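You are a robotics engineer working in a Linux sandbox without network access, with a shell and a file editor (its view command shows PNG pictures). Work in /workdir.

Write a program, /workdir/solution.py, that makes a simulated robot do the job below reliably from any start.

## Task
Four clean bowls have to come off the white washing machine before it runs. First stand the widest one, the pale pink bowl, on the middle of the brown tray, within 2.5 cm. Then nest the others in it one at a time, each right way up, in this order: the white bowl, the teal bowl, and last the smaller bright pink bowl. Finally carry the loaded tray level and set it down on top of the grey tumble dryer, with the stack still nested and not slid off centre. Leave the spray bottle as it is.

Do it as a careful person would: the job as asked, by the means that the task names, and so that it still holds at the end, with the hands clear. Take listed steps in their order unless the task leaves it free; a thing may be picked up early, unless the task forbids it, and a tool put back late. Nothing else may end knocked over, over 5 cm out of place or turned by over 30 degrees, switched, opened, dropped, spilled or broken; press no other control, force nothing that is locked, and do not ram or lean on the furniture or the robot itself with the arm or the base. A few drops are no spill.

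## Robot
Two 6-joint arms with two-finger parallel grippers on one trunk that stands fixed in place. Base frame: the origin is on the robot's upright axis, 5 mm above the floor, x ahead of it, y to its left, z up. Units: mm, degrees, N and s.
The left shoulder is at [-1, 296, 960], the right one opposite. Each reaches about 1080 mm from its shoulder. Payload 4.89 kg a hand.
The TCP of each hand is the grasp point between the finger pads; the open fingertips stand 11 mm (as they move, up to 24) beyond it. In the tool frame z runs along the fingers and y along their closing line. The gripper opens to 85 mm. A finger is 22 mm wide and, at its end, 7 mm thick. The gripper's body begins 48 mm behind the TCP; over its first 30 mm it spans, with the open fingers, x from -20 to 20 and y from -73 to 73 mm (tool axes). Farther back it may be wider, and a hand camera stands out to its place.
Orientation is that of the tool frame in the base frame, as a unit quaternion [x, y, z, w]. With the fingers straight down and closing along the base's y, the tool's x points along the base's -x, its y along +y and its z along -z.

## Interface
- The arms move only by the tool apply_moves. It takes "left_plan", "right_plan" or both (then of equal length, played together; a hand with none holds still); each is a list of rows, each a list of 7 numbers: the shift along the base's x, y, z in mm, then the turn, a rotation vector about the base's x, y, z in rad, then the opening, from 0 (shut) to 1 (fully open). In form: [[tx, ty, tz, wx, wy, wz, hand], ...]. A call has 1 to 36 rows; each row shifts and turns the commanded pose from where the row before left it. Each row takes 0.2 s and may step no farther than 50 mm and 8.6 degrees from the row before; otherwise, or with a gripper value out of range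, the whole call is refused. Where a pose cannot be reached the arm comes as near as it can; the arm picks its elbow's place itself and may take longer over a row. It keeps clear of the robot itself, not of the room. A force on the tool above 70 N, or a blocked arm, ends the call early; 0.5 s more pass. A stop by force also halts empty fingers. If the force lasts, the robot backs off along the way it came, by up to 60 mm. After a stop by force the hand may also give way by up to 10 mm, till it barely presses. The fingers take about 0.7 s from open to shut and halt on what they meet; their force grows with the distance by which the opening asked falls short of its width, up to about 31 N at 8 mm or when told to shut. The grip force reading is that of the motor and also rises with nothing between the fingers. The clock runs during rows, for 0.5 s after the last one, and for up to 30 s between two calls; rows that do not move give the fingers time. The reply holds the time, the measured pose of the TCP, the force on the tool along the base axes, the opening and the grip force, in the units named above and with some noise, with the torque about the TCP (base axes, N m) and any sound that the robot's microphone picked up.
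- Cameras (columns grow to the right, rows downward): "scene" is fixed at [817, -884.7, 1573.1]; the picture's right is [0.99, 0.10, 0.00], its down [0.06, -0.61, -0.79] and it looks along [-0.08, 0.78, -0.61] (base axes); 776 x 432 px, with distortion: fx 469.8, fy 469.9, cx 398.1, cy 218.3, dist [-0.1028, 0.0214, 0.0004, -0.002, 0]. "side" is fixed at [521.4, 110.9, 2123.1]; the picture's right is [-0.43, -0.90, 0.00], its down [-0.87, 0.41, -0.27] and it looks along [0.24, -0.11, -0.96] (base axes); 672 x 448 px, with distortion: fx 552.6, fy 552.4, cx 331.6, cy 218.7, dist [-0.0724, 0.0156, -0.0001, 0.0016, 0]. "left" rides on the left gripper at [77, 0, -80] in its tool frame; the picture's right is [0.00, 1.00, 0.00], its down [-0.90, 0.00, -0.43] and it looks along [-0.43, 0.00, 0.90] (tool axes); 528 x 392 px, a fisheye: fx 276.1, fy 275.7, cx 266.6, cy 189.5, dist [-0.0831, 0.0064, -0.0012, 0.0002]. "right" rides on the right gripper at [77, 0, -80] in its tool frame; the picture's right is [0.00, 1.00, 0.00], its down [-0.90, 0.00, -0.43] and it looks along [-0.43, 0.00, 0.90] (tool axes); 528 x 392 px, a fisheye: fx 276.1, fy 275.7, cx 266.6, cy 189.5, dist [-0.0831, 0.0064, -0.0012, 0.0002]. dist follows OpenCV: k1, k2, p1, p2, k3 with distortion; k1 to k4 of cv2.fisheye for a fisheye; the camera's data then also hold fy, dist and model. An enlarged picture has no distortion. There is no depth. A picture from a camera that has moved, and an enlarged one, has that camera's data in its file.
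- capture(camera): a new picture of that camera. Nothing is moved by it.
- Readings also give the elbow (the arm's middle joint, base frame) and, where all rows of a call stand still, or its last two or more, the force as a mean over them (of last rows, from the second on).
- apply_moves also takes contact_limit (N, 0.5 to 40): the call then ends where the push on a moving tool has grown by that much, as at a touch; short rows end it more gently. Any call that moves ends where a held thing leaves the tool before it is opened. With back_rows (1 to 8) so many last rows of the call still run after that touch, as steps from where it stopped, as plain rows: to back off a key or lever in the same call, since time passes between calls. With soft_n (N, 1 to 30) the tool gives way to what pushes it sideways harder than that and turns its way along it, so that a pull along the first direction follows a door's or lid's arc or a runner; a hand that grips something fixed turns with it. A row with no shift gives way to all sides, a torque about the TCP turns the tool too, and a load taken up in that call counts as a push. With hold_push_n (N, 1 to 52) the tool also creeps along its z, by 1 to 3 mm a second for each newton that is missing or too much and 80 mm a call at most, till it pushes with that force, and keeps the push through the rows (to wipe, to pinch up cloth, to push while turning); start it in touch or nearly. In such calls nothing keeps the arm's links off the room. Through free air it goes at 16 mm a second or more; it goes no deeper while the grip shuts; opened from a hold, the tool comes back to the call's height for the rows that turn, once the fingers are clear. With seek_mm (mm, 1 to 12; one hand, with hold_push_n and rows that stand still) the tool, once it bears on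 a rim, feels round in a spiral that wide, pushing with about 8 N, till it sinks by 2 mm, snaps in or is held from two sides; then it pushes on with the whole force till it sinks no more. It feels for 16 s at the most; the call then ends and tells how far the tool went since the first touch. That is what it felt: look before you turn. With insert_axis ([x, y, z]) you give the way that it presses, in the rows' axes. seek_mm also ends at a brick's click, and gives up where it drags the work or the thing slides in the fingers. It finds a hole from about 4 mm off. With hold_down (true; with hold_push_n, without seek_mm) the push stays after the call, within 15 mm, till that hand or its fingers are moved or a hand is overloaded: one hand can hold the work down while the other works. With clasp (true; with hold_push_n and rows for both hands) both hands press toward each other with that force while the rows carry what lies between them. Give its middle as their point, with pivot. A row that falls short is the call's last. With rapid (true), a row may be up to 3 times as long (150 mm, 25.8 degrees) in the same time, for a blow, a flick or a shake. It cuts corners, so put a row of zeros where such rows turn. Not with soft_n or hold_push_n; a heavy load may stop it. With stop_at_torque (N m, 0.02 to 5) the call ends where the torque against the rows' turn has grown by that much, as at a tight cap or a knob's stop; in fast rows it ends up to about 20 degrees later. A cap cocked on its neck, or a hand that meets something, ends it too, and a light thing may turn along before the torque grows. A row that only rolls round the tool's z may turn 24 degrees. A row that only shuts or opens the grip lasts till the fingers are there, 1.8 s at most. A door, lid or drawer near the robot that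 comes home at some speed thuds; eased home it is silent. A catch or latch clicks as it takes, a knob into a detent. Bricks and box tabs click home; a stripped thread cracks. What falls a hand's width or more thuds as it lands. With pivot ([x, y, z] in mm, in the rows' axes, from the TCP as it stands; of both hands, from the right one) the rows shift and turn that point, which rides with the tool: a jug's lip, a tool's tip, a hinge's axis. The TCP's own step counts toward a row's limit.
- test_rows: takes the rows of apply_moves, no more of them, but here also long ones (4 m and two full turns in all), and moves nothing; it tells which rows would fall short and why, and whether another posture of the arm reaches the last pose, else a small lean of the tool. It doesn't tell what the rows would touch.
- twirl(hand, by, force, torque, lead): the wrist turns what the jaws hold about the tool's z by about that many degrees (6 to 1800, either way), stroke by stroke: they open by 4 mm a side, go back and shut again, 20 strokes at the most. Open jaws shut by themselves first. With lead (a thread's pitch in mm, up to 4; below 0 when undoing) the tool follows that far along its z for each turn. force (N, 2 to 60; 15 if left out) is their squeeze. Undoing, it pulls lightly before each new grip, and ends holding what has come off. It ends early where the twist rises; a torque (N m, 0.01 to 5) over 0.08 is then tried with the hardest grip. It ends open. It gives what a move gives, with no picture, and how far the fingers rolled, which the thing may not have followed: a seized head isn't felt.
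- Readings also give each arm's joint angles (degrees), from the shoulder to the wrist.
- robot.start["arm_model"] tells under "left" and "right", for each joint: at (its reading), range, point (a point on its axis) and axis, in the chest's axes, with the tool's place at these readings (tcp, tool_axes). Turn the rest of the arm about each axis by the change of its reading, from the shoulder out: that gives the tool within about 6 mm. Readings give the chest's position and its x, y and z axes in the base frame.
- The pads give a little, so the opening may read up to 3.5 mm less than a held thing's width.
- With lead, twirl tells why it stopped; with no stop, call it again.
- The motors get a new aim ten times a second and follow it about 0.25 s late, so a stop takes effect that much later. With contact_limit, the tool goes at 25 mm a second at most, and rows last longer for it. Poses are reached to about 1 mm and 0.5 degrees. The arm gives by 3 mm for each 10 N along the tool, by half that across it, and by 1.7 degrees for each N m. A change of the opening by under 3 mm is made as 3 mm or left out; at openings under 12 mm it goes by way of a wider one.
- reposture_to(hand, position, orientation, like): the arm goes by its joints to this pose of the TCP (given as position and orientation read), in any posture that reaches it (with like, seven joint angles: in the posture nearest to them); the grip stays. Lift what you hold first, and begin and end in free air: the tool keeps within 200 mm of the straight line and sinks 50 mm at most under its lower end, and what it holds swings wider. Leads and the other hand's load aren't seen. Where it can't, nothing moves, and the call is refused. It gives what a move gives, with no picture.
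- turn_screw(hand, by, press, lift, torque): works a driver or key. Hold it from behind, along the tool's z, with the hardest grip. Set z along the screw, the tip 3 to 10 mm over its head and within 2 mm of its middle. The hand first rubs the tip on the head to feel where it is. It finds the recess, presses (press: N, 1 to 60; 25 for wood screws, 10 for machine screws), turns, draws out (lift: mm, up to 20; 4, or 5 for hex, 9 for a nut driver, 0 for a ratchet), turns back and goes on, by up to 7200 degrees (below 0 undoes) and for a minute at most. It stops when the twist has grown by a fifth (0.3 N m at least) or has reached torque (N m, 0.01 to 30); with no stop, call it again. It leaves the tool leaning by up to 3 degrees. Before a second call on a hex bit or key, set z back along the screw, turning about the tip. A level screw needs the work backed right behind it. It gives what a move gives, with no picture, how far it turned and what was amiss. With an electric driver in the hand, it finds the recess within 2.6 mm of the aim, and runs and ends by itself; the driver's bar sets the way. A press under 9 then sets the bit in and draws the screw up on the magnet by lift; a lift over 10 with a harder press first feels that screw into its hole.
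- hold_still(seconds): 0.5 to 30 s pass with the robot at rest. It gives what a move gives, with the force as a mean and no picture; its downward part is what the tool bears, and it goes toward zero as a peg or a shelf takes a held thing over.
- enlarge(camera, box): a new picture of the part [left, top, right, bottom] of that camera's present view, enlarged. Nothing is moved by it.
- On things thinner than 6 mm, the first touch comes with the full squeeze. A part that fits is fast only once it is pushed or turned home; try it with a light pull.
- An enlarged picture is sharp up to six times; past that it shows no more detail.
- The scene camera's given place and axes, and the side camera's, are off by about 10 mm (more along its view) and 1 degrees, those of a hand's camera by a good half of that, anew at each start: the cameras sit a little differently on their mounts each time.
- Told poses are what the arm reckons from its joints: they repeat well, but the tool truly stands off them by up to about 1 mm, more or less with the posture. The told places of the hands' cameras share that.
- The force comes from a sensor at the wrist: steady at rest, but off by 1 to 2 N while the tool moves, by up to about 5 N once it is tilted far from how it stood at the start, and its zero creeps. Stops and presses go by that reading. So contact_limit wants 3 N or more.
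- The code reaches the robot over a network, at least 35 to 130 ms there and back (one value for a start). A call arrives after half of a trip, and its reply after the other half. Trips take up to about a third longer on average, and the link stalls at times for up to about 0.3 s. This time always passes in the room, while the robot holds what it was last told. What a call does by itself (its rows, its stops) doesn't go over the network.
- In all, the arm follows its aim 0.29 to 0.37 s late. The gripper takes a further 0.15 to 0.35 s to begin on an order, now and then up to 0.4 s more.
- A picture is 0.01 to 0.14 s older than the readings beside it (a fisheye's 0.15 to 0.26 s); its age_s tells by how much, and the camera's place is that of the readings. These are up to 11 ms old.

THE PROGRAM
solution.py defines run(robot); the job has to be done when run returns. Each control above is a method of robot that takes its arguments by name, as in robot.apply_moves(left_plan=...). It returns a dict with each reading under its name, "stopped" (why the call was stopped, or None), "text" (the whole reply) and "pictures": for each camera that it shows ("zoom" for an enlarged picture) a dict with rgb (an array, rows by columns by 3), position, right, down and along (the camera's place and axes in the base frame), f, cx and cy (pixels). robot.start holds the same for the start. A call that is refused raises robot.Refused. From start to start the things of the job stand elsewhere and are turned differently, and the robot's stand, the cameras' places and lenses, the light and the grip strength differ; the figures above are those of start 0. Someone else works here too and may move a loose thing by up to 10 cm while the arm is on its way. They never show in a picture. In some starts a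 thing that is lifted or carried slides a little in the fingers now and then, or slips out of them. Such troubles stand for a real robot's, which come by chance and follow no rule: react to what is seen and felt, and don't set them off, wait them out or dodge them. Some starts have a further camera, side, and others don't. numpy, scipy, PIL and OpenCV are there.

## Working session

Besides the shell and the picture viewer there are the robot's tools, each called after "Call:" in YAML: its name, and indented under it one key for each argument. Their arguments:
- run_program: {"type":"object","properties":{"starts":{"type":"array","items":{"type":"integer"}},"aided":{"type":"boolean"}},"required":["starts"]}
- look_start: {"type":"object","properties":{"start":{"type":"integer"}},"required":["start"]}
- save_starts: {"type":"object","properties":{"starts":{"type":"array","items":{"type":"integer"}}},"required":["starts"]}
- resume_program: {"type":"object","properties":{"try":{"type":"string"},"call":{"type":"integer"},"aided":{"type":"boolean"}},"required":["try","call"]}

Start 0 reads:
t: 0.0
left_position: [469.1, 68.2, 1141.8]
left_orientation: [0.0, 1.0, 0.0, 0.0]
left_wrist_force: [0.0, 0.0, 0.0]
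left_wrist_torque: [0.0, 0.0, 0.0]
left_width: 85.3
left_grasp_force: 0.0
left_joint angles: [26.3, 4.2, 0.0, 85.8, 90.0, 90.0, 26.3]
left_elbow: [84.9, 399.9, 1384.0]
right_position: [586.8, -415.1, 1168.7]
right_orientation: [0.0, 1.0, 0.0, 0.0]
right_wrist_force: [0.0, 0.0, 0.0]
right_wrist_torque: [0.0, 0.0, 0.0]
right_width: 85.3
right_grasp_force: 0.0
right_joint angles: [-14.2, 2.5, 0.0, 83.7, 86.2, 90.0, -14.2]
right_elbow: [79.0, -417.8, 1385.2]
chest position: [-0.1, 0.1, 960.1]
chest axes: [[1.0, 0.0, 0.0], [0.0, 1.0, 0.0], [0.0, 0.0, 1.0]]
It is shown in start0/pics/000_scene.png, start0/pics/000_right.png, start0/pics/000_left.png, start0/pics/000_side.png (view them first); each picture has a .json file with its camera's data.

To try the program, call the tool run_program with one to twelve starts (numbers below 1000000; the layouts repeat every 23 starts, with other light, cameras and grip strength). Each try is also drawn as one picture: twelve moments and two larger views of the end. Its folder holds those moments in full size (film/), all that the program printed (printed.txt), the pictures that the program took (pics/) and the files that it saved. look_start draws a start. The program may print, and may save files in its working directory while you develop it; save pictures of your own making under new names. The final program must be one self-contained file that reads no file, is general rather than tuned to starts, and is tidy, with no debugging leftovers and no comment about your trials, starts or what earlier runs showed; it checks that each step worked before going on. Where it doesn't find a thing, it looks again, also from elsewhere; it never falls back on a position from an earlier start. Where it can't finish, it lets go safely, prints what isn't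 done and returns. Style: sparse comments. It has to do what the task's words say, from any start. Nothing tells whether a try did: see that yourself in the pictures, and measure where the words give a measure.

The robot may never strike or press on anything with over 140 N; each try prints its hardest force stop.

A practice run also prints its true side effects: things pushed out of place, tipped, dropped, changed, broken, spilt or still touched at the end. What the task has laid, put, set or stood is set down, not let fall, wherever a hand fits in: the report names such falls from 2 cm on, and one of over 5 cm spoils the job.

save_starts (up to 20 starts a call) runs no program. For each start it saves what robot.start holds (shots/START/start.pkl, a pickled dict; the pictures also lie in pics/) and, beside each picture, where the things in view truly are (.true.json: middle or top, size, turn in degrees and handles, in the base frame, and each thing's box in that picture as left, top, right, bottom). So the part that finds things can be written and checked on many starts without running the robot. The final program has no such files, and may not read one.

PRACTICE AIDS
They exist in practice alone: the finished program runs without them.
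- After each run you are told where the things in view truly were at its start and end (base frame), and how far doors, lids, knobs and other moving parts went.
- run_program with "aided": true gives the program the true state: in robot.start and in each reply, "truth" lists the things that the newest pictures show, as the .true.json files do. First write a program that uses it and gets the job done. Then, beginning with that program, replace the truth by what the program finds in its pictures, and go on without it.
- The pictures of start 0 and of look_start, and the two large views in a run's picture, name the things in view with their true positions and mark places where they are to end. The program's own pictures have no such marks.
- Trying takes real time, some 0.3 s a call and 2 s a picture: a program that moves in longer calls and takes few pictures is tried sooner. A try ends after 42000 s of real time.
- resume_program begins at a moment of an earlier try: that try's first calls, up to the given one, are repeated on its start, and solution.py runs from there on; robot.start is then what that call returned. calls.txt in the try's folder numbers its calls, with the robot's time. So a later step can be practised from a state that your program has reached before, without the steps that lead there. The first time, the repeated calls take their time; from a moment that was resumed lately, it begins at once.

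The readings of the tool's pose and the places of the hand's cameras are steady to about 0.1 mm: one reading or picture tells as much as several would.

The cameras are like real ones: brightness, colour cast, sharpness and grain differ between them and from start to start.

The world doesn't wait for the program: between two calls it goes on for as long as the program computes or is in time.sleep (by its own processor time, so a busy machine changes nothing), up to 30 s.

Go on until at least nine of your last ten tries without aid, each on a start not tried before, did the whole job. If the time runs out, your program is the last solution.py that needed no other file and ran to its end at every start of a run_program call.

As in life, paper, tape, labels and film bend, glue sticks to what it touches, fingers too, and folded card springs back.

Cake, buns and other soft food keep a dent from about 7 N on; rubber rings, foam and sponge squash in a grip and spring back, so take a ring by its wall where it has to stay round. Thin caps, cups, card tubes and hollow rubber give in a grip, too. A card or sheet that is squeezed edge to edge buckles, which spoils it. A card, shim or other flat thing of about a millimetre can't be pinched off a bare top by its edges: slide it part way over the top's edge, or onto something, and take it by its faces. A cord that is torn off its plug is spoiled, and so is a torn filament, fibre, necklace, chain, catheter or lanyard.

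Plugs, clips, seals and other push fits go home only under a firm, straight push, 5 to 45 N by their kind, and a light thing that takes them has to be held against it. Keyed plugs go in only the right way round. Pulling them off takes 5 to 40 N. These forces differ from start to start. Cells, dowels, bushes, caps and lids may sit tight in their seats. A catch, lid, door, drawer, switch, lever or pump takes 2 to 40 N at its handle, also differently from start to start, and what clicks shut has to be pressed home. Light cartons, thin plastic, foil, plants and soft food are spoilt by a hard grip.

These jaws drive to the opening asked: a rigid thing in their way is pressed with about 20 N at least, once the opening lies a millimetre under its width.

```bash
cd /workdir; ls -laR . | head -50; cat start0/pics/*.json; nproc; free -g; python3 -c "import cv2,scipy,numpy;print(cv2.__version__,scipy.__version__,numpy.__version__)"
```

```text
.:
total 16
drwxr-xr-x  4 agent agent 4096 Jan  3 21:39 .
drwxr-xr-x 22 root  root  4096 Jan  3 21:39 ..
drwxr-xr-x  2 agent agent 4096 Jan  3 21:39 pics
drwxr-xr-x  3 agent agent 4096 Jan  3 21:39 start0

./pics:
total 8
drwxr-xr-x 2 agent agent 4096 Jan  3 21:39 .
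drwxr-xr-x 4 agent agent 4096 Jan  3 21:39 ..

./start0:
total 12
drwxr-xr-x 3 agent agent 4096 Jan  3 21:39 .
drwxr-xr-x 4 agent agent 4096 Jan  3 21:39 ..
drwxr-xr-x 2 agent agent 4096 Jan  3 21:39 pics

./start0/pics:
total 1564
drwxr-xr-x 2 agent agent   4096 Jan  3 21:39 .
drwxr-xr-x 3 agent agent   4096 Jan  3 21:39 ..
-rw-r--r-- 1 agent agent    269 Jan  1  1970 000_left.json
-rw-r--r-- 1 agent agent 330393 Jan  1  1970 000_left.png
-rw-r--r-- 1 agent agent    272 Jan  1  1970 000_right.json
-rw-r--r-- 1 agent agent 306355 Jan  1  1970 000_right.png
-rw-r--r-- 1 agent agent    273 Jan  1  1970 000_scene.json
-rw-r--r-- 1 agent agent 534038 Jan  1  1970 000_scene.png
-rw-r--r-- 1 agent agent    276 Jan  1  1970 000_side.json
-rw-r--r-- 1 agent agent 399400 Jan  1  1970 000_side.png
{"position": [391.7, 67.5, 1221.9], "right": [-0.0007, 1.0, 0.0003], "down": [0.9036, 0.0004, 0.4282], "along": [0.4282, 0.0005, -0.9036], "f": 276.1, "cx": 266.6, "cy": 189.5, "fy": 275.7, "dist": [-0.0831, 0.0064, -0.0012, 0.0002], "model": "fisheye", "age_s": 0.221}{"position": [509.1, -414.7, 1249.3], "right": [-0.0005, 1.0, -0.0001], "down": [0.9034, 0.0004, 0.4286], "along": [0.4286, 0.0002, -0.9034], "f": 276.1, "cx": 266.6, "cy": 189.5, "fy": 275.7, "dist": [-0.0831, 0.0064, -0.0012, 0.0002], "model": "fisheye", "age_s": 0.238}{"position": [817.0, -884.7, 1573.1], "right": [0.995, 0.0999, 0.0], "down": [0.0614, -0.6117, -0.7887], "along": [-0.0788, 0.7848, -0.6148], "f": 469.8, "cx": 398.1, "cy": 218.3, "fy": 469.9, "dist": [-0.1028, 0.0214, 0.0004, -0.002, 0], "model": "radial", "age_s": 0.066}{"position": [521.4, 110.9, 2123.1], "right": [-0.4286, -0.9035, 0.0], "down": [-0.8709, 0.4132, -0.2662], "along": [0.2405, -0.1141, -0.9639], "f": 552.6, "cx": 331.6, "cy": 218.7, "fy":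 552.4, "dist": [-0.0724, 0.0156, -0.0001, 0.0016, 0], "model": "radial", "age_s": 0.097}2
               total        used        free      shared  buff/cache   available
Mem:               3           0           3           0           0           3
Swap:              0           0           0
4.12.0 1.16.1 2.3.5
```

View /workdir/start0/pics/000_scene.png

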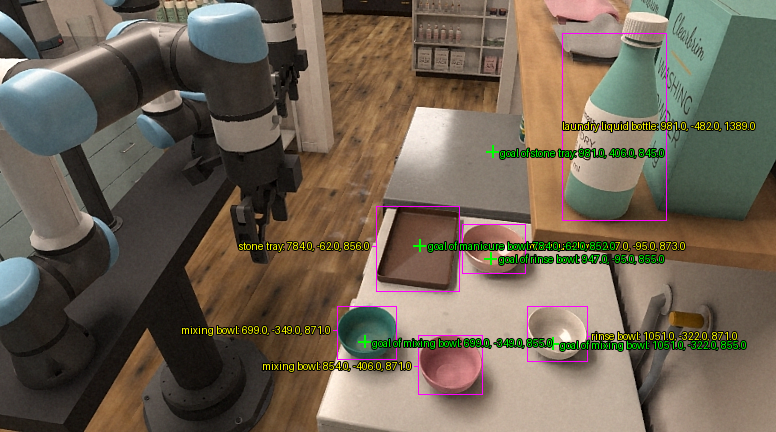

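View /workdir/start0/pics/000_side.png

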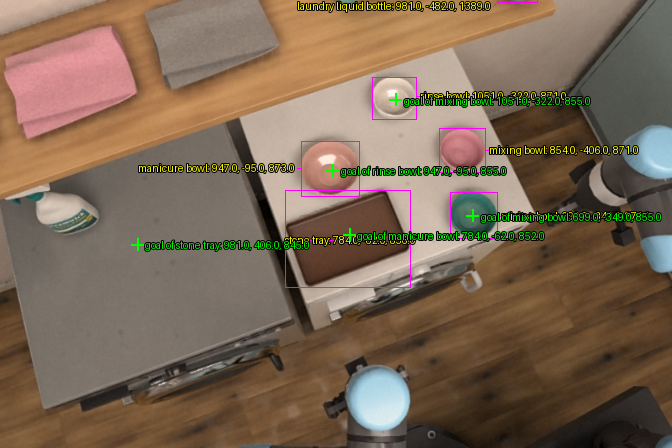

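View /workdir/start0/pics/000_left.png

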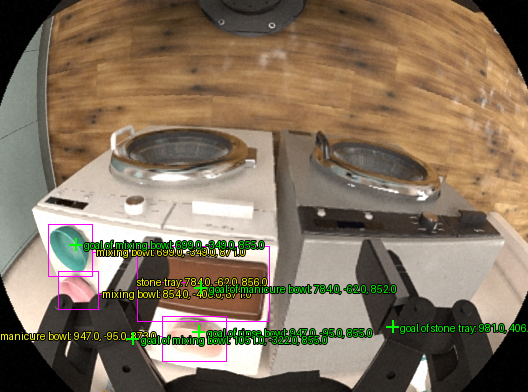

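View /workdir/start0/pics/000_right.png

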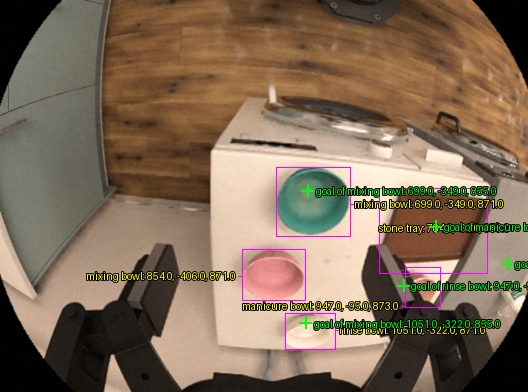

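Call:
save_starts:
  starts: [0,1,2,3,4,5,6,7,8,9,10,11]

```text
shots/0: start.pkl, pics/000_scene.true.json, pics/000_right.true.json, pics/000_left.true.json, pics/000_side.true.json
shots/1: start.pkl, pics/000_scene.true.json, pics/000_right.true.json, pics/000_left.true.json, pics/000_side.true.json
shots/2: start.pkl, pics/000_scene.true.json, pics/000_right.true.json, pics/000_left.true.json, pics/000_side.true.json
shots/3: start.pkl, pics/000_scene.true.json, pics/000_right.true.json, pics/000_left.true.json, pics/000_side.true.json
shots/4: start.pkl, pics/000_scene.true.json, pics/000_right.true.json, pics/000_left.true.json, pics/000_side.true.json
shots/5: start.pkl, pics/000_scene.true.json, pics/000_right.true.json, pics/000_left.true.json, pics/000_side.true.json
shots/6: start.pkl, pics/000_scene.true.json, pics/000_right.true.json, pics/000_left.true.json, pics/000_side.true.json
shots/7: start.pkl, pics/000_scene.true.json, pics/000_right.true.json, pics/000_left.true.json, pics/000_side.true.json
shots/8: start.pkl, pics/000_scene.true.json, pics/000_right.true.json, pics/000_left.true.json, pics/000_side.true.json
shots/9: start.pkl, pics/000_scene.true.json, pics/000_right.true.json, pics/000_left.true.json, pics/000_side.true.json
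shots/10: start.pkl, pics/000_scene.true.json, pics/000_right.true.json, pics/000_left.true.json, pics/000_side.true.json
shots/11: start.pkl, pics/000_scene.true.json, pics/000_right.true.json, pics/000_left.true.json, pics/000_side.true.json
```

```bash
cd /workdir; ls shots/0 shots/0/pics; for f in shots/0/pics/*.true.json; do echo $f; cat $f; echo; done; python3 -c "
import pickle
s=pickle.load(open('shots/0/start.pkl','rb'))
for k,v in s.items():
    if k=='pictures':
        for c,p in v.items(): print(c,{a:(b if a!='rgb' else b.shape) for a,b in p.items()})
    else: print(k,repr(v))
"
```

```text
shots/0:
pics
start.pkl

shots/0/pics:
000_left.json
000_left.png
000_left.true.json
000_right.json
000_right.png
000_right.true.json
000_scene.json
000_scene.png
000_scene.true.json
000_side.json
000_side.png
000_side.true.json
shots/0/pics/000_left.true.json
{"time_s": 0.0, "things": [{"name": "manicure bowl", "centre": [947.0, -95.0, 873.0], "size": [140.0, 136.0, 56.0], "yaw": -99.0, "tilt": 0, "foot_top_z": [845.0, 902.0], "box": [162, 316, 226, 361]}, {"name": "stone tray", "centre": [784.0, -62.0, 856.0], "size": [260.0, 160.0, 22.0], "yaw": -95.0, "tilt": 0, "foot_top_z": [845.0, 867.0], "box": [137, 246, 269, 321]}, {"name": "rinse bowl", "centre": [1051.0, -322.0, 871.0], "size": [110.0, 107.0, 51.0], "yaw": 88.0, "tilt": 0, "foot_top_z": [845.0, 896.0]}, {"name": "mixing bowl", "centre": [699.0, -349.0, 871.0], "size": [110.0, 107.0, 51.0], "yaw": -155.0, "tilt": 0, "foot_top_z": [845.0, 896.0], "box": [48, 224, 92, 276]}, {"name": "mixing bowl", "centre": [854.0, -406.0, 871.0], "size": [110.0, 107.0, 51.0], "yaw": 175.0, "tilt": 0, "foot_top_z": [845.0, 896.0], "box": [58, 271, 98, 309]}, {"name": "tumble dryer top", "top": [981.0, 406.0, 845.0], "size": [580.0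, 550.0], "yaw": -95.0}, {"name": "laundry liquid bottle", "centre": [981.0, -482.0, 1389.0], "size": [65.0, 65.0, 188.0], "yaw": -95.0, "tilt": 0, "foot_top_z": [1295.0, 1483.0]}]}
shots/0/pics/000_right.true.json
{"time_s": 0.0, "things": [{"name": "manicure bowl", "centre": [947.0, -95.0, 873.0], "size": [140.0, 136.0, 56.0], "yaw": -99.0, "tilt": 0, "foot_top_z": [845.0, 902.0], "box": [405, 267, 440, 307]}, {"name": "stone tray", "centre": [784.0, -62.0, 856.0], "size": [260.0, 160.0, 22.0], "yaw": -95.0, "tilt": 0, "foot_top_z": [845.0, 867.0], "box": [379, 188, 487, 273]}, {"name": "rinse bowl", "centre": [1051.0, -322.0, 871.0], "size": [110.0, 107.0, 51.0], "yaw": 88.0, "tilt": 0, "foot_top_z": [845.0, 896.0], "box": [285, 313, 335, 349]}, {"name": "mixing bowl", "centre": [699.0, -349.0, 871.0], "size": [110.0, 107.0, 51.0], "yaw": -155.0, "tilt": 0, "foot_top_z": [845.0, 896.0], "box": [276, 167, 350, 236]}, {"name": "mixing bowl", "centre": [854.0, -406.0, 871.0], "size": [110.0, 107.0, 51.0], "yaw": 175.0, "tilt": 0, "foot_top_z": [845.0, 896.0], "box": [242, 249, 305, 300]}, {"name": "tumble dryer top", "top": [981.0, 406.0, 845.0], "size": [580.0, 550.0], "yaw": -95.0}, {"name": "laundry liquid bottle", "centre": [981.0, -482.0, 1389.0], "size": [65.0, 65.0, 188.0], "yaw": -95.0, "tilt": 0, "foot_top_z": [1295.0, 1483.0]}]}
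shots/0/pics/000_scene.true.json
{"time_s": 0.0, "things": [{"name": "manicure bowl", "centre": [947.0, -95.0, 873.0], "size": [140.0, 136.0, 56.0], "yaw": -99.0, "tilt": 0, "foot_top_z": [845.0, 902.0], "box": [462, 224, 525, 273]}, {"name": "stone tray", "centre": [784.0, -62.0, 856.0], "size": [260.0, 160.0, 22.0], "yaw": -95.0, "tilt": 0, "foot_top_z": [845.0, 867.0], "box": [376, 206, 459, 291]}, {"name": "rinse bowl", "centre": [1051.0, -322.0, 871.0], "size": [110.0, 107.0, 51.0], "yaw": 88.0, "tilt": 0, "foot_top_z": [845.0, 896.0], "box": [527, 306, 587, 361]}, {"name": "mixing bowl", "centre": [699.0, -349.0, 871.0], "size": [110.0, 107.0, 51.0], "yaw": -155.0, "tilt": 0, "foot_top_z": [845.0, 896.0], "box": [337, 306, 396, 359]}, {"name": "mixing bowl", "centre": [854.0, -406.0, 871.0], "size": [110.0, 107.0, 51.0], "yaw": 175.0, "tilt": 0, "foot_top_z": [845.0, 896.0], "box": [418, 335, 482, 394]}, {"name": "tumble dryer top", "top": [981.0, 406.0, 845.0], "size": [580.0, 550.0], "yaw": -95.0}, {"name": "laundry liquid bottle", "centre": [981.0, -482.0, 1389.0], "size": [65.0, 65.0, 188.0], "yaw": -95.0, "tilt": 0, "foot_top_z": [1295.0, 1483.0], "box": [562, 33, 666, 220]}]}
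shots/0/pics/000_side.true.json
{"time_s": 0.0, "things": [{"name": "manicure bowl", "centre": [947.0, -95.0, 873.0], "size": [140.0, 136.0, 56.0], "yaw": -99.0, "tilt": 0, "foot_top_z": [845.0, 902.0], "box": [301, 141, 359, 196]}, {"name": "stone tray", "centre": [784.0, -62.0, 856.0], "size": [260.0, 160.0, 22.0], "yaw": -95.0, "tilt": 0, "foot_top_z": [845.0, 867.0], "box": [285, 190, 410, 287]}, {"name": "rinse bowl", "centre": [1051.0, -322.0, 871.0], "size": [110.0, 107.0, 51.0], "yaw": 88.0, "tilt": 0, "foot_top_z": [845.0, 896.0], "box": [372, 77, 416, 119]}, {"name": "mixing bowl", "centre": [699.0, -349.0, 871.0], "size": [110.0, 107.0, 51.0], "yaw": -155.0, "tilt": 0, "foot_top_z": [845.0, 896.0], "box": [450, 192, 497, 238]}, {"name": "mixing bowl", "centre": [854.0, -406.0, 871.0], "size": [110.0, 107.0, 51.0], "yaw": 175.0, "tilt": 0, "foot_top_z": [845.0, 896.0], "box": [439, 128, 485, 172]}, {"name": "tumble dryer top", "top": [981.0, 406.0, 845.0], "size": [580.0, 550.0], "yaw": -95.0}, {"name": "laundry liquid bottle", "centre": [981.0, -482.0, 1389.0], "size": [65.0, 65.0, 188.0], "yaw": -95.0, "tilt": 0, "foot_top_z": [1295.0, 1483.0], "box": [497, -17, 537, 2]}]}
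stopped None
text 't: 0.0\nleft_position: [469.1, 68.2, 1141.8]\nleft_orientation: [0.0, 1.0, 0.0, 0.0]\nleft_wrist_force: [0.0, 0.0, 0.0]\nleft_wrist_torque: [0.0, 0.0, 0.0]\nleft_width: 85.3\nleft_grasp_force: 0.0\nleft_joint angles: [26.3, 4.2, 0.0, 85.8, 90.0, 90.0, 26.3]\nleft_elbow: [84.9, 399.9, 1384.0]\nright_position: [586.8, -415.1, 1168.7]\nright_orientation: [0.0, 1.0, 0.0, 0.0]\nright_wrist_force: [0.0, 0.0, 0.0]\nright_wrist_torque: [0.0, 0.0, 0.0]\nright_width: 85.3\nright_grasp_force: 0.0\nright_joint angles: [-14.2, 2.5, 0.0, 83.7, 86.2, 90.0, -14.2]\nright_elbow: [79.0, -417.8, 1385.2]\nchest position: [-0.1, 0.1, 960.1]\nchest axes: [[1.0, 0.0, 0.0], [0.0, 1.0, 0.0], [0.0, 0.0, 1.0]]'
t 0.0
left_position [469.1, 68.2, 1141.8]
left_orientation [0.0, 1.0, 0.0, 0.0]
left_wrist_force [0.0, 0.0, 0.0]
left_wrist_torque [0.0, 0.0, 0.0]
left_width 85.3
left_grasp_force 0.0
left_joint angles [26.3, 4.2, 0.0, 85.8, 90.0, 90.0, 26.3]
left_elbow [84.9, 399.9, 1384.0]
right_position [586.8, -415.1, 1168.7]
right_orientation [0.0, 1.0, 0.0, 0.0]
right_wrist_force [0.0, 0.0, 0.0]
right_wrist_torque [0.0, 0.0, 0.0]
right_width 85.3
right_grasp_force 0.0
right_joint angles [-14.2, 2.5, 0.0, 83.7, 86.2, 90.0, -14.2]
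right_elbow [79.0, -417.8, 1385.2]
chest position [-0.1, 0.1, 960.1]
chest axes [[1.0, 0.0, 0.0], [0.0, 1.0, 0.0], [0.0, 0.0, 1.0]]
scene {'position': array([ 817. , -884.7, 1573.1]), 'right': array([0.995 , 0.0999, 0.    ]), 'down': array([ 0.0614, -0.6117, -0.7887]), 'along': array([-0.0788,  0.7848, -0.6148]), 'f': 469.8, 'cx': 398.1, 'cy': 218.3, 'fy': 469.9, 'dist': array([-0.1028,  0.0214,  0.0004, -0.002 ,  0.    ]), 'model': 'radial', 'age_s': 0.066, 'rgb': (432, 776, 3)}
right {'position': array([ 509.1, -414.7, 1249.3]), 'right': array([-5.e-04,  1.e+00, -1.e-04]), 'down': array([9.034e-01, 4.000e-04, 4.286e-01]), 'along': array([ 4.286e-01,  2.000e-04, -9.034e-01]), 'f': 276.1, 'cx': 266.6, 'cy': 189.5, 'fy': 275.7, 'dist': array([-0.0831,  0.0064, -0.0012,  0.0002]), 'model': 'fisheye', 'age_s': 0.238, 'rgb': (392, 528, 3)}
left {'position': array([ 391.7,   67.5, 1221.9]), 'right': array([-7.e-04,  1.e+00,  3.e-04]), 'down': array([9.036e-01, 4.000e-04, 4.282e-01]), 'along': array([ 4.282e-01,  5.000e-04, -9.036e-01]), 'f': 276.1, 'cx': 266.6, 'cy': 189.5, 'fy': 275.7, 'dist': array([-0.0831,  0.0064, -0.0012,  0.0002]), 'model': 'fisheye', 'age_s': 0.221, 'rgb': (392, 528, 3)}
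side {'position': array([ 521.4,  110.9, 2123.1]), 'right': array([-0.4286, -0.9035,  0.    ]), 'down': array([-0.8709,  0.4132, -0.2662]), 'along': array([ 0.2405, -0.1141, -0.9639]), 'f': 552.6, 'cx': 331.6, 'cy': 218.7, 'fy': 552.4, 'dist': array([-0.0724,  0.0156, -0.0001,  0.0016,  0.    ]), 'model': 'radial', 'age_s': 0.097, 'rgb': (448, 672, 3)}
arm_model {'left': {'at': [26.33, 4.18, 0.0, 85.84, 90.0, 90.01, 26.33], 'range': [[-170.0, 170.0], [-95.0, 112.0], [0.0, 0.0], [2.0, 164.0], [-66.0, 273.0], [-170.0, 170.0], [-175.0, 175.0]], 'point': [[60.0, 420.0, 0.0], [-1.2, 296.3, 0.0], [-1.2, 296.3, 0.0], [84.7, 400.0, 423.9], [436.0, 226.1, 423.7], [379.6, 112.3, 423.7], [469.2, 68.0, 323.7]], 'axis': [[0.0, 0.0, -1.0], [0.4436, 0.8962, 0.0], [0.0, 0.0, 0.0], [0.4436, 0.8962, 0.0], [-0.4436, -0.8962, 0.0], [0.8962, -0.4436, -0.0004], [0.0003, -0.0003, 1.0]], 'slides': [False, False, False, False, False, False, False], 'tcp': [469.2, 68.0, 181.7], 'tool_axes': [[-1.0, -0.0001, 0.0003], [-0.0001, 1.0, 0.0003], [-0.0003, 0.0003, -1.0]]}, 'right': {'at': [-14.2, 2.46, 0.0, 83.73, 86.18, 90.0, -14.19], 'range': [[-170.0, 170.0], [-95.0, 112.0], [0.0, 0.0], [2.0, 164.0], [-66.0, 273.0], [-170.0, 170.0], [-175.0, 175.0]], 'point': [[60.0, -420.0, 0.0], [93.8, -286.2, 0.0], [93.8, -286.2, 0.0], [79.4, -417.7, 424.6], [458.6, -513.6, 450.6], [489.8, -390.5, 450.6], [586.7, -415.0, 350.6]], 'axis': [[0.0, 0.0, 1.0], [0.2452, 0.9695, 0.0], [0.0, 0.0, 0.0], [0.2452, 0.9695, 0.0], [-0.2452, -0.9695, 0.0], [-0.9695, 0.2452, 0.0001], [-0.0001, 0.0, -1.0]], 'slides': [False, False, False, False, False, False, False], 'tcp': [586.7, -415.0, 208.6], 'tool_axes': [[-1.0, 0.0002, 0.0001], [0.0002, 1.0, 0.0], [-0.0001, 0.0, -1.0]]}}
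```

Call:
save_starts:
  starts: [12,13,14,15,16,17,18,19,20,21,22,23,24,25,26,27,28,29,30,31]

```text
shots/12: start.pkl, pics/000_scene.true.json, pics/000_right.true.json, pics/000_left.true.json, pics/000_side.true.json
shots/13: start.pkl, pics/000_scene.true.json, pics/000_right.true.json, pics/000_left.true.json, pics/000_side.true.json
shots/14: start.pkl, pics/000_scene.true.json, pics/000_right.true.json, pics/000_left.true.json, pics/000_side.true.json
shots/15: start.pkl, pics/000_scene.true.json, pics/000_right.true.json, pics/000_left.true.json, pics/000_side.true.json
shots/16: start.pkl, pics/000_scene.true.json, pics/000_right.true.json, pics/000_left.true.json, pics/000_side.true.json
shots/17: start.pkl, pics/000_scene.true.json, pics/000_right.true.json, pics/000_left.true.json, pics/000_side.true.json
shots/18: start.pkl, pics/000_scene.true.json, pics/000_right.true.json, pics/000_left.true.json, pics/000_side.true.json
shots/19: start.pkl, pics/000_scene.true.json, pics/000_right.true.json, pics/000_left.true.json, pics/000_side.true.json
shots/20: start.pkl, pics/000_scene.true.json, pics/000_right.true.json, pics/000_left.true.json, pics/000_side.true.json
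shots/21: start.pkl, pics/000_scene.true.json, pics/000_right.true.json, pics/000_left.true.json, pics/000_side.true.json
shots/22: start.pkl, pics/000_scene.true.json, pics/000_right.true.json, pics/000_left.true.json, pics/000_side.true.json
shots/23: start.pkl, pics/000_scene.true.json, pics/000_right.true.json, pics/000_left.true.json, pics/000_side.true.json
shots/24: start.pkl, pics/000_scene.true.json, pics/000_right.true.json, pics/000_left.true.json, pics/000_side.true.json
shots/25: start.pkl, pics/000_scene.true.json, pics/000_right.true.json, pics/000_left.true.json, pics/000_side.true.json
shots/26: start.pkl, pics/000_scene.true.json, pics/000_right.true.json, pics/000_left.true.json, pics/000_side.true.json
shots/27: start.pkl, pics/000_scene.true.json, pics/000_right.true.json, pics/000_left.true.json, pics/000_side.true.json
shots/28: start.pkl, pics/000_scene.true.json, pics/000_right.true.json, pics/000_left.true.json, pics/000_side.true.json
shots/29: start.pkl, pics/000_scene.true.json, pics/000_right.true.json, pics/000_left.true.json, pics/000_side.true.json
shots/30: start.pkl, pics/000_scene.true.json, pics/000_right.true.json, pics/000_left.true.json, pics/000_side.true.json
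shots/31: start.pkl, pics/000_scene.true.json, pics/000_right.true.json, pics/000_left.true.json, pics/000_side.true.json
```

```bash
cd /workdir; cat > summ.py <<'E'
import json,glob,pickle,sys,os
for s in sorted(map(int,os.listdir('shots'))):
    th={}
    for f in glob.glob(f'shots/{s}/pics/*.true.json'):
        for t in json.load(open(f))['things']:
            th[(t['name'],tuple(t.get('centre',t.get('top'))))]=t
    st=pickle.load(open(f'shots/{s}/start.pkl','rb'))
    print(s,list(st['pictures']),st['left_position'],st['right_position'],'scene',st['pictures']['scene']['position'],st['pictures']['scene']['rgb'].shape,st['pictures']['left']['rgb'].shape,st['pictures']['left']['f'],st['pictures']['left'].get('model'))
    for k,t in th.items(): print('    ',k,t['size'],t['yaw'],t.get('foot_top_z'))
E
python3 summ.py | head -230
```

```text
0 ['scene', 'right', 'left', 'side'] [469.1, 68.2, 1141.8] [586.8, -415.1, 1168.7] scene [ 817.  -884.7 1573.1] (432, 776, 3) (392, 528, 3) 276.1 fisheye
     ('manicure bowl', (947.0, -95.0, 873.0)) [140.0, 136.0, 56.0] -99.0 [845.0, 902.0]
     ('stone tray', (784.0, -62.0, 856.0)) [260.0, 160.0, 22.0] -95.0 [845.0, 867.0]
     ('rinse bowl', (1051.0, -322.0, 871.0)) [110.0, 107.0, 51.0] 88.0 [845.0, 896.0]
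     ('mixing bowl', (699.0, -349.0, 871.0)) [110.0, 107.0, 51.0] -155.0 [845.0, 896.0]
     ('mixing bowl', (854.0, -406.0, 871.0)) [110.0, 107.0, 51.0] 175.0 [845.0, 896.0]
     ('tumble dryer top', (981.0, 406.0, 845.0)) [580.0, 550.0] -95.0 None
     ('laundry liquid bottle', (981.0, -482.0, 1389.0)) [65.0, 65.0, 188.0] -95.0 [1295.0, 1483.0]
1 ['scene', 'right', 'left', 'side'] [541.9, 141.9, 1121.3] [468.7, -307.6, 1153.2] scene [ 515.7 -823.4 1616.6] (432, 776, 3) (392, 528, 3) 276.1 fisheye
     ('manicure bowl', (1017.0, -76.0, 870.0)) [140.0, 136.0, 56.0] 30.0 [842.0, 898.0]
     ('stone tray', (786.0, -63.0, 853.0)) [260.0, 160.0, 22.0] -75.0 [842.0, 864.0]
     ('rinse bowl', (1021.0, -292.0, 867.0)) [110.0, 107.0, 51.0] -136.0 [842.0, 893.0]
     ('mixing bowl', (696.0, -335.0, 867.0)) [110.0, 107.0, 51.0] -44.0 [842.0, 893.0]
     ('mixing bowl', (850.0, -420.0, 867.0)) [110.0, 107.0, 51.0] -179.0 [842.0, 893.0]
     ('tumble dryer top', (884.0, 402.0, 842.0)) [580.0, 550.0] -89.0 NoneTraceback (most recent call last):
  File "/workdir/summ.py", line 9, in <module>
    for k,t in th.items(): print('    ',k,t['size'],t['yaw'],t.get('foot_top_z'))
                                          ~^^^^^^^^
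KeyError: 'size'
```

```bash
cd /workdir; sed -i "s/print('    ',k,t\['size'\],t\['yaw'\],t.get('foot_top_z'))/print('    ',k[0][:8],*k[1],t.get('size',t),t.get('yaw'))/" summ.py; python3 summ.py | sed 's/\.0//g' | awk '/^23 /{exit} {print}'; python3 summ.py | sed 's/\.0//g' | awk '/^23 /{p=1} /^25 /{exit} p{print}'
```

```text
0 ['scene', 'right', 'left', 'side'] [469.1, 68.2, 1141.8] [586.8, -415.1, 1168.7] scene [ 817.  -884.7 1573.1] (432, 776, 3) (392, 528, 3) 276.1 fisheye
     manicure 947 -95 873 [140, 136, 56] -99
     stone tr 784 -62 856 [260, 160, 22] -95
     rinse bo 1051 -322 871 [110, 107, 51] 88
     mixing b 699 -349 871 [110, 107, 51] -155
     mixing b 854 -406 871 [110, 107, 51] 175
     tumble d 981 406 845 [580, 550] -95
     laundry  981 -482 1389 [65, 65, 188] -95
1 ['scene', 'right', 'left', 'side'] [541.9, 141.9, 1121.3] [468.7, -307.6, 1153.2] scene [ 515.7 -823.4 1616.6] (432, 776, 3) (392, 528, 3) 276.1 fisheye
     manicure 1017 -76 870 [140, 136, 56] 30
     stone tr 786 -63 853 [260, 160, 22] -75
     rinse bo 1021 -292 867 [110, 107, 51] -136
     mixing b 696 -335 867 [110, 107, 51] -44
     mixing b 850 -420 867 [110, 107, 51] -179
     tumble d 884 402 842 [580, 550] -89
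     washing  621 -241 768 {'name': 'washing machine program dial', 'centre': [621, -241, 768], 'handles': [[619, -241, 768]], 'moves': 'turns', 'axis': [1, 03, 0], 'pivot': [631, -240, 768], 'now': -0, 'shut_open': [0, 315], 'box': [69, 160, 92, 179]} None
     tumble d 584 399 768 {'name': 'tumble dryer program dial', 'centre': [584, 399, 768], 'handles': [[582, 399, 768]], 'moves': 'turns', 'axis': [1, 03, 0], 'pivot': [595, 399, 768], 'now': -0, 'shut_open': [0, 315], 'box': [395, 136, 422, 156]} None
     washing  633 -395 752 {'name': 'washing machine power button', 'centre': [633, -395, 752], 'handles': [[631, -395, 752]], 'moves': 'slides', 'axis': [1, 03, 0], 'now': -0, 'shut_open': [0, 2]} None
     washing  708 -58 761 {'name': 'washing machine soap drawer', 'centre': [708, -58, 761], 'handles': [[603, -56, 743]], 'moves': 'slides', 'axis': [-1, -03, 0], 'now': 0, 'shut_open': [0, 200], 'box': [98, 145, 217, 185]} None
2 ['scene', 'right', 'left', 'side'] [451.2, 146.7, 1193.7] [552.5, -286.8, 1198] scene [ 506.6  873.  1864.6] (432, 776, 3) (392, 528, 3) 276.1 fisheye
     manicure 1035 -65 870 [140, 136, 56] -150
     stone tr 754 -78 852 [260, 160, 22] 25
     rinse bo 1018 -272 867 [110, 107, 51] 112
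     mixing b 694 -332 867 [110, 107, 51] 178
     mixing b 847 -370 867 [110, 107, 51] -65
     tumble d 914 451 841 [580, 550] -92
     washing  615 -175 768 {'name': 'washing machine program dial', 'centre': [615, -175, 768], 'handles': [[613, -175, 768]], 'moves': 'turns', 'axis': [1, -03, 0], 'pivot': [625, -175, 768], 'now': -0, 'shut_open': [0, 315], 'box': [121, 183, 142, 200]} None
3 ['scene', 'right', 'left', 'side'] [536.6, 163.1, 1159.2] [502.8, -373.5, 1227.1] scene [ 687.4 -700.4 1811.5] (432, 776, 3) (392, 528, 3) 276.1 fisheye
     manicure 1029 -12 881 [140, 136, 56] -6
     stone tr 787 -69 864 [260, 160, 22] -54
     rinse bo 1044 -272 879 [110, 107, 51] -69
     mixing b 717 -324 879 [110, 107, 51] -29
     mixing b 898 -378 879 [110, 107, 51] 96
     tumble d 879 470 853 [580, 550] -86
4 ['scene', 'right', 'left', 'side'] [535.7, 165.7, 1141.7] [576.9, -248.1, 1141.7] scene [ 511.9 1154.8 1610.1] (432, 776, 3) (392, 528, 3) 276.1 fisheye
     manicure 951 -4 877 [140, 136, 56] 104
     stone tr 748 34 860 [260, 160, 22] 91
     rinse bo 1010 -176 875 [110, 107, 51] 10
     mixing b 697 -240 875 [110, 107, 51] 91
     mixing b 856 -315 875 [110, 107, 51] -175
     tumble d 843 507 849 [580, 550] -85
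     washing  617 -149 776 {'name': 'washing machine program dial', 'centre': [617, -149, 776], 'handles': [[615, -149, 776]], 'moves': 'turns', 'axis': [1, 08, 0], 'pivot': [627, -148, 776], 'now': -0, 'shut_open': [0, 315], 'box': [98, 155, 123, 174]} None
     washing  693 38 769 {'name': 'washing machine soap drawer', 'centre': [693, 38, 769], 'handles': [[588, 34, 750]], 'moves': 'slides', 'axis': [-1, -08, 0], 'now': 0, 'shut_open': [0, 200], 'box': [135, 135, 257, 177]} None
5 ['scene', 'right', 'left', 'side'] [387.4, -26.9, 1209.6] [420, -633.2, 1152.4] scene [ 890.5  554.5 1811.3] (432, 776, 3) (392, 528, 3) 276.1 fisheye
     manicure 755 -649 886 [140, 136, 56] -1
     stone tr 539 -551 869 [260, 160, 22] -126
     rinse bo 685 -897 883 [110, 107, 51] -27
     mixing b 380 -716 883 [110, 107, 51] -35
     mixing b 508 -867 883 [110, 107, 51] -146
     tumble d 1024 -200 858 [580, 550] -128
     washing  411 -524 784 {'name': 'washing machine program dial', 'centre': [411, -524, 784], 'handles': [[409, -523, 784]], 'moves': 'turns', 'axis': [0.78, -0.62, 0], 'pivot': [419, -531, 784], 'now': -0, 'shut_open': [0, 315], 'box': [56, 127, 76, 149]} None
     washing  321 -651 768 {'name': 'washing machine power button', 'centre': [321, -651, 768], 'handles': [[319, -650, 768]], 'moves': 'slides', 'axis': [0.78, -0.62, 0], 'now': -0, 'shut_open': [0, 2], 'box': [36, 107, 42, 114]} None
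     laundry  536 -943 1402 [65, 65, 188] -128
     washing  255 -733 768 {'name': 'washing machine start button', 'centre': [255, -733, 768], 'handles': [[254, -732, 768]], 'moves': 'slides', 'axis': [0.78, -0.62, 0], 'now': -0, 'shut_open': [0, 2], 'box': [21, 91, 27, 98]} None
6 ['scene', 'right', 'left', 'side'] [452.5, 141.6, 1214.2] [409.9, -237.4, 1138.3] scene [1314.4 1013.5 1621. ] (432, 776, 3) (392, 528, 3) 276.1 fisheye
     manicure 836 -43 886 [140, 136, 56] 155
     stone tr 608 70 868 [260, 160, 22] -150
     rinse bo 675 -259 883 [110, 107, 51] -47
     mixing b 395 -60 883 [110, 107, 51] 131
     mixing b 476 -230 883 [110, 107, 51] -23
     tumble d 1117 316 857 [580, 550] -139
     laundry  505 -328 1401 [65, 65, 188] -139
     washing  633 -365 1407 [150, 90, 200] -140
     washing  456 106 784 {'name': 'washing machine program dial', 'centre': [456, 106, 784], 'handles': [[455, 108, 784]], 'moves': 'turns', 'axis': [0.66, -0.75, 0], 'pivot': [463, 98, 784], 'now': -0, 'shut_open': [0, 315], 'box': [229, 99, 256, 125]} None
     washing  759 -256 1407 [150, 90, 200] -139
7 ['scene', 'right', 'left', 'side'] [453.2, 136.6, 1224.1] [546.6, -320.6, 1166.4] scene [ 184.2  914.8 1707.7] (432, 776, 3) (392, 528, 3) 276.1 fisheye
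     manicure 993 -9 886 [140, 136, 56] 133
     stone tr 778 -34 869 [260, 160, 22] -84
     rinse bo 1040 -213 883 [110, 107, 51] 7
     mixing b 732 -286 883 [110, 107, 51] -176
     mixing b 891 -342 883 [110, 107, 51] 31
     tumble d 869 516 858 [580, 550] -86
     washing  636 -138 784 {'name': 'washing machine program dial', 'centre': [636, -138, 784], 'handles': [[634, -138, 784]], 'moves': 'turns', 'axis': [1, 07, 0], 'pivot': [647, -137, 784], 'now': -0, 'shut_open': [0, 315], 'box': [129, 184, 152, 201]} None
8 ['scene', 'right', 'left', 'side'] [541.2, 145.8, 1116.2] [623.4, -309.4, 1147.3] scene [ 563.2 1180.8 1576.2] (432, 776, 3) (392, 528, 3) 276.1 fisheye
     manicure 1006 -9 876 [140, 136, 56] 26
     stone tr 699 17 859 [260, 160, 22] 87
     rinse bo 998 -196 873 [110, 107, 51] 22
     mixing b 685 -254 873 [110, 107, 51] 82
     mixing b 900 -350 873 [110, 107, 51] 95
     tumble d 863 498 848 [580, 550] -87
     washing  698 35 767 {'name': 'washing machine soap drawer', 'centre': [698, 35, 767], 'handles': [[593, 34, 749]], 'moves': 'slides', 'axis': [-1, -05, 0], 'now': 0, 'shut_open': [0, 200], 'box': [138, 145, 267, 186]} None
     washing  616 -150 774 {'name': 'washing machine program dial', 'centre': [616, -150, 774], 'handles': [[614, -150, 774]], 'moves': 'turns', 'axis': [1, 05, 0], 'pivot': [626, -150, 774], 'now': -0, 'shut_open': [0, 315], 'box': [100, 161, 126, 180]} None
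     laundry  986 -382 1392 [65, 65, 188] -87
9 ['scene', 'right', 'left', 'side'] [458.1, 122.2, 1209.3] [472.1, -302.6, 1223.8] scene [ 651.4 -761.5 1791.5] (432, 776, 3) (392, 528, 3) 276.1 fisheye
     manicure 968 -76 883 [140, 136, 56] 118
     stone tr 746 -74 866 [260, 160, 22] 90
     rinse bo 950 -294 880 [110, 107, 51] -175
     mixing b 644 -334 880 [110, 107, 51] -7
     mixing b 799 -435 880 [110, 107, 51] 175
     tumble d 927 376 855 [580, 550] -95
10 ['scene', 'right', 'left', 'side'] [385.8, 42.7, 1196.4] [564.4, -553.8, 1168.3] scene [ 234.7 -453.2 1946.4] (432, 776, 3) (392, 528, 3) 276.1 fisheye
     manicure 1077 -305 883 [140, 136, 56] 61
     stone tr 721 -165 865 [260, 160, 22] -102
     rinse bo 906 -314 880 [110, 107, 51] 177
     mixing b 671 -391 880 [110, 107, 51] 177
     mixing b 844 -457 880 [110, 107, 51] 140
     tumble d 911 387 854 [580, 550] -93
     washing  589 -491 765 {'name': 'washing machine start button', 'centre': [589, -491, 765], 'handles': [[587, -491, 765]], 'moves': 'slides', 'axis': [1, -06, 0], 'now': -0, 'shut_open': [0, 2]} None
     laundry  939 -501 1398 [65, 65, 188] -93
11 ['scene', 'right', 'left', 'side'] [469.8, 63.2, 1147.9] [467.3, -310, 1161.5] scene [  484.  -1216.9  1746.7] (432, 776, 3) (392, 528, 3) 276.1 fisheye
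     manicure 883 -135 869 [140, 136, 56] -96
     stone tr 720 -124 852 [260, 160, 22] -94
     rinse bo 895 -337 867 [110, 107, 51] 176
     mixing b 646 -413 867 [110, 107, 51] 44
     mixing b 825 -478 867 [110, 107, 51] 169
     tumble d 911 363 841 [580, 550] -94
     washing  586 -250 768 {'name': 'washing machine program dial', 'centre': [586, -250, 768], 'handles': [[584, -250, 768]], 'moves': 'turns', 'axis': [1, -07, 0], 'pivot': [597, -251, 768], 'now': -0, 'shut_open': [0, 315], 'box': [103, 172, 125, 190]} None
12 ['scene', 'right', 'left', 'side'] [546.4, 124.4, 1154.4] [576.8, -476, 1118.8] scene [ 522.6  853.1 1858.8] (432, 776, 3) (392, 528, 3) 276.1 fisheye
     manicure 1080 -156 879 [140, 136, 56] -117
     stone tr 730 -70 861 [260, 160, 22] -93
     rinse bo 1019 -322 876 [110, 107, 51] -2
     mixing b 689 -356 876 [110, 107, 51] -95
     mixing b 835 -462 876 [110, 107, 51] 123
     tumble d 914 420 850 [580, 550] -93
     tumble d 608 182 761 {'name': 'tumble dryer start button', 'centre': [608, 182, 761], 'handles': [[606, 182, 761]], 'moves': 'slides', 'axis': [1, -06, 0], 'now': -0, 'shut_open': [0, 2]} None
     tumble d 614 287 761 {'name': 'tumble dryer power button', 'centre': [614, 287, 761], 'handles': [[612, 287, 761]], 'moves': 'slides', 'axis': [1, -06, 0], 'now': -0, 'shut_open': [0, 2]} None
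     washing  700 -23 770 {'name': 'washing machine soap drawer', 'centre': [700, -23, 770], 'handles': [[595, -12, 751]], 'moves': 'slides', 'axis': [-1, 06, 0], 'now': 0, 'shut_open': [0, 200], 'box': [130, 138, 251, 177]} None
     washing  598 -198 777 {'name': 'washing machine program dial', 'centre': [598, -198, 777], 'handles': [[596, -198, 777]], 'moves': 'turns', 'axis': [1, -06, 0], 'pivot': [608, -198, 777], 'now': -0, 'shut_open': [0, 315], 'box': [96, 145, 120, 162]} None
     laundry  941 -468 1394 [65, 65, 188] -93
13 ['scene', 'right', 'left', 'side'] [453.3, 139.3, 1191.6] [587.1, -453.5, 1137.3] scene [ 360.2  784.8 1865.4] (432, 776, 3) (392, 528, 3) 276.1 fisheye
     manicure 1059 -80 878 [140, 136, 56] -45
     stone tr 791 -140 861 [260, 160, 22] -2
     rinse bo 1099 -315 876 [110, 107, 51] 154
     mixing b 754 -384 876 [110, 107, 51] 74
     mixing b 916 -415 876 [110, 107, 51] 18
     tumble d 986 427 850 [580, 550] -92
14 ['scene', 'right', 'left', 'side'] [511.7, 228.6, 1198.2] [519.1, -210.7, 1164.8] scene [ 458.3 -376.5 1963.3] (432, 776, 3) (392, 528, 3) 276.1 fisheye
     manicure 1004 25 873 [140, 136, 56] 97
     stone tr 712 47 856 [260, 160, 22] 94
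     rinse bo 1035 -206 871 [110, 107, 51] 136
     mixing b 703 -263 871 [110, 107, 51] 84
     mixing b 890 -333 871 [110, 107, 51] 86
     tumble d 886 512 845 [580, 550] -88
     washing  629 -133 772 {'name': 'washing machine program dial', 'centre': [629, -133, 772], 'handles': [[627, -133, 772]], 'moves': 'turns', 'axis': [1, 04, 0], 'pivot': [640, -132, 772], 'now': -0, 'shut_open': [0, 315], 'box': [98, 162, 119, 179]} None
15 ['scene', 'right', 'left', 'side'] [388, -12.2, 1227.7] [174.1, -814.3, 1134.6] scene [ 841.5  321.2 1917.7] (432, 776, 3) (392, 528, 3) 276.1 fisheye
     manicure 641 -848 883 [140, 136, 56] -113
     stone tr 448 -618 866 [260, 160, 22] -138
     rinse bo 446 -1023 880 [110, 107, 51] 114
     mixing b 206 -783 880 [110, 107, 51] 132
     mixing b 277 -907 880 [110, 107, 51] 132
     tumble d 922 -397 855 [580, 550] -138
     laundry  319 -1050 1399 [65, 65, 188] -138
     washing  264 -616 781 {'name': 'washing machine program dial', 'centre': [264, -616, 781], 'handles': [[263, -615, 781]], 'moves': 'turns', 'axis': [0.67, -0.74, 0], 'pivot': [271, -624, 781], 'now': -0, 'shut_open': [0, 315], 'box': [29, 77, 50, 102]} None
16 ['scene', 'right', 'left', 'side'] [460.3, 114.4, 1219.3] [519.4, -299.4, 1154.8] scene [ 492.2 1112.1 1667.2] (432, 776, 3) (392, 528, 3) 276.1 fisheye
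     manicure 1028 -6 875 [140, 136, 56] -89
     stone tr 768 14 857 [260, 160, 22] 83
     rinse bo 967 -162 872 [110, 107, 51] 168
     mixing b 721 -239 872 [110, 107, 51] 50
     mixing b 883 -331 872 [110, 107, 51] -95
     tumble d 886 509 846 [580, 550] -87
     washing  642 -141 773 {'name': 'washing machine program dial', 'centre': [642, -141, 773], 'handles': [[640, -141, 773]], 'moves': 'turns', 'axis': [1, 06, 0], 'pivot': [653, -140, 773], 'now': -0, 'shut_open': [0, 315], 'box': [142, 184, 165, 202]} None
17 ['scene', 'right', 'left', 'side'] [465.4, 89.4, 1208.5] [573.3, -332.2, 1142.5] scene [ 527.8 1146.9 1580.7] (432, 776, 3) (392, 528, 3) 276.1 fisheye
     manicure 904 -63 871 [140, 136, 56] 67
     stone tr 689 -11 854 [260, 160, 22] 92
     rinse bo 1042 -241 869 [110, 107, 51] 81
     mixing b 700 -327 869 [110, 107, 51] -163
     mixing b 868 -363 869 [110, 107, 51] -44
     tumble d 877 480 843 [580, 550] -89
     washing  611 -160 770 {'name': 'washing machine program dial', 'centre': [611, -160, 770], 'handles': [[609, -161, 770]], 'moves': 'turns', 'axis': [1, 02, 0], 'pivot': [621, -160, 770], 'now': -0, 'shut_open': [0, 315], 'box': [142, 169, 165, 186]} None
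18 ['scene', 'right', 'left', 'side'] [452.9, 330.2, 1189.9] [450.5, -148.5, 1197.5] scene [ 330.1 1335.1 1596.6] (432, 776, 3) (392, 528, 3) 276.1 fisheye
     manicure 967 223 879 [140, 136, 56] 116
     stone tr 674 206 861 [260, 160, 22] 125
     rinse bo 1003 11 876 [110, 107, 51] 109
     mixing b 690 -99 876 [110, 107, 51] -106
     mixing b 855 -103 876 [110, 107, 51] 173
     tumble d 803 740 850 [580, 550] -85
19 ['scene', 'right', 'left', 'side'] [318.3, 461.4, 1177.3] [473.2, 23.5, 1137.8] scene [ 865.3 -166.4 1744.5] (432, 776, 3) (392, 528, 3) 276.1 fisheye
     manicure 705 777 885 [140, 136, 56] 114
     stone tr 509 522 867 [260, 160, 22] -65
     rinse bo 783 590 882 [110, 107, 51] -108
     mixing b 668 333 882 [110, 107, 51] 90
     mixing b 855 390 882 [110, 107, 51] -179
     tumble d 252 986 856 [580, 550] -42
     washing  463 542 776 {'name': 'washing machine soap drawer', 'centre': [463, 542, 776], 'handles': [[390, 467, 757]], 'moves': 'slides', 'axis': [-0.67, -0.74, 0], 'now': 0, 'shut_open': [0, 200], 'box': [243, 114, 330, 211]} None
     tumble d 246 599 767 {'name': 'tumble dryer start button', 'centre': [246, 599, 767], 'handles': [[245, 598, 767]], 'moves': 'slides', 'axis': [0.67, 0.74, 0], 'now': -0, 'shut_open': [0, 2]} None
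20 ['scene', 'right', 'left', 'side'] [526, 194.1, 1184.2] [570.8, -344.6, 1127.6] scene [ 622.3 1052.2 1702.9] (432, 776, 3) (392, 528, 3) 276.1 fisheye
     manicure 993 -13 884 [140, 136, 56] 122
     stone tr 775 -48 867 [260, 160, 22] 90
     rinse bo 962 -185 881 [110, 107, 51] -91
     mixing b 668 -342 881 [110, 107, 51] 176
     mixing b 897 -399 881 [110, 107, 51] -122
     tumble d 915 433 856 [580, 550] -94
     washing  594 -182 782 {'name': 'washing machine program dial', 'centre': [594, -182, 782], 'handles': [[592, -182, 782]], 'moves': 'turns', 'axis': [1, -07, 0], 'pivot': [604, -183, 782], 'now': -0, 'shut_open': [0, 315], 'box': [85, 151, 107, 168]} None
21 ['scene', 'right', 'left', 'side'] [520.6, 206.4, 1212.3] [514.5, -222.1, 1159.2] scene [ 505.2 -439.1 1881.5] (432, 776, 3) (392, 528, 3) 276.1 fisheye
     manicure 1041 68 877 [140, 136, 56] 133
     stone tr 780 48 860 [260, 160, 22] -13
     rinse bo 1008 -148 875 [110, 107, 51] 163
     mixing b 729 -221 875 [110, 107, 51] -174
     mixing b 864 -251 875 [110, 107, 51] -84
     tumble d 840 585 849 [580, 550] -84
     washing  629 -76 776 {'name': 'washing machine program dial', 'centre': [629, -76, 776], 'handles': [[627, -76, 776]], 'moves': 'turns', 'axis': [0.99, 0.1, 0], 'pivot': [639, -75, 776], 'now': -0, 'shut_open': [0, 315], 'box': [123, 157, 146, 173]} None
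22 ['scene', 'right', 'left', 'side'] [527.4, 189.6, 1172.1] [492.7, -265.6, 1135.2] scene [ 424.3 -580.3 1702.7] (432, 776, 3) (392, 528, 3) 276.1 fisheye
     manicure 1018 1 880 [140, 136, 56] -126
     stone tr 743 114 862 [260, 160, 22] -80
     rinse bo 1021 -178 877 [110, 107, 51] -88
     mixing b 714 -243 877 [110, 107, 51] 52
     mixing b 872 -246 877 [110, 107, 51] -175
     tumble d 860 575 851 [580, 550] -85
     washing  662 -339 762 {'name': 'washing machine start button', 'centre': [662, -339, 762], 'handles': [[660, -339, 762]], 'moves': 'slides', 'axis': [1, 08, 0], 'now': -0, 'shut_open': [0, 2]} None
     washing  633 -80 778 {'name': 'washing machine program dial', 'centre': [633, -80, 778], 'handles': [[631, -80, 778]], 'moves': 'turns', 'axis': [1, 08, 0], 'pivot': [643, -79, 778], 'now': -0, 'shut_open': [0, 315], 'box': [119, 164, 143, 182]} None
     washing  710 107 771 {'name': 'washing machine soap drawer', 'centre': [710, 107, 771], 'handles': [[605, 103, 752]], 'moves': 'slides', 'axis': [-1, -08, 0], 'now': 0, 'shut_open': [0, 200], 'box': [159, 147, 275, 187]} None
23 ['scene', 'right', 'left', 'side'] [384.3, 53.2, 1195.2] [480.1, -290.2, 1128.4] scene [ 453.   992.9 1733.3] (432, 776, 3) (392, 528, 3) 276.1 fisheye
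     manicure 947 -95 878 [140, 136, 56] -99
     stone tr 784 -62 861 [260, 160, 22] -95
     rinse bo 1051 -322 875 [110, 107, 51] 88
     mixing b 699 -349 875 [110, 107, 51] -155
     mixing b 854 -406 875 [110, 107, 51] 175
     tumble d 981 406 850 [580, 550] -95
     washing  647 -201 776 {'name': 'washing machine program dial', 'centre': [647, -201, 776], 'handles': [[645, -201, 776]], 'moves': 'turns', 'axis': [1, -09, 0], 'pivot': [657, -202, 776], 'now': -0, 'shut_open': [0, 315], 'box': [148, 217, 171, 236]} None
24 ['scene', 'right', 'left', 'side'] [382.4, 66.2, 1218.4] [569, -297, 1133] scene [  13.6 1105.1 1876.9] (432, 776, 3) (392, 528, 3) 276.1 fisheye
     manicure 1017 -77 887 [140, 136, 56] 30
     stone tr 786 -63 870 [260, 160, 22] -75
     rinse bo 1021 -293 884 [110, 107, 51] -136
     mixing b 696 -335 884 [110, 107, 51] -44
     mixing b 850 -420 884 [110, 107, 51] -179
     tumble d 884 401 859 [580, 550] -89
     washing  621 -241 785 {'name': 'washing machine program dial', 'centre': [621, -241, 785], 'handles': [[619, -241, 785]], 'moves': 'turns', 'axis': [1, 03, 0], 'pivot': [631, -241, 785], 'now': -0, 'shut_open': [0, 315], 'box': [130, 207, 150, 225]} None
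     washing  708 -58 778 {'name': 'washing machine soap drawer', 'centre': [708, -58, 778], 'handles': [[603, -56, 760]], 'moves': 'slides', 'axis': [-1, -03, 0], 'now': 0, 'shut_open': [0, 200], 'box': [162, 203, 260, 237]} None
```

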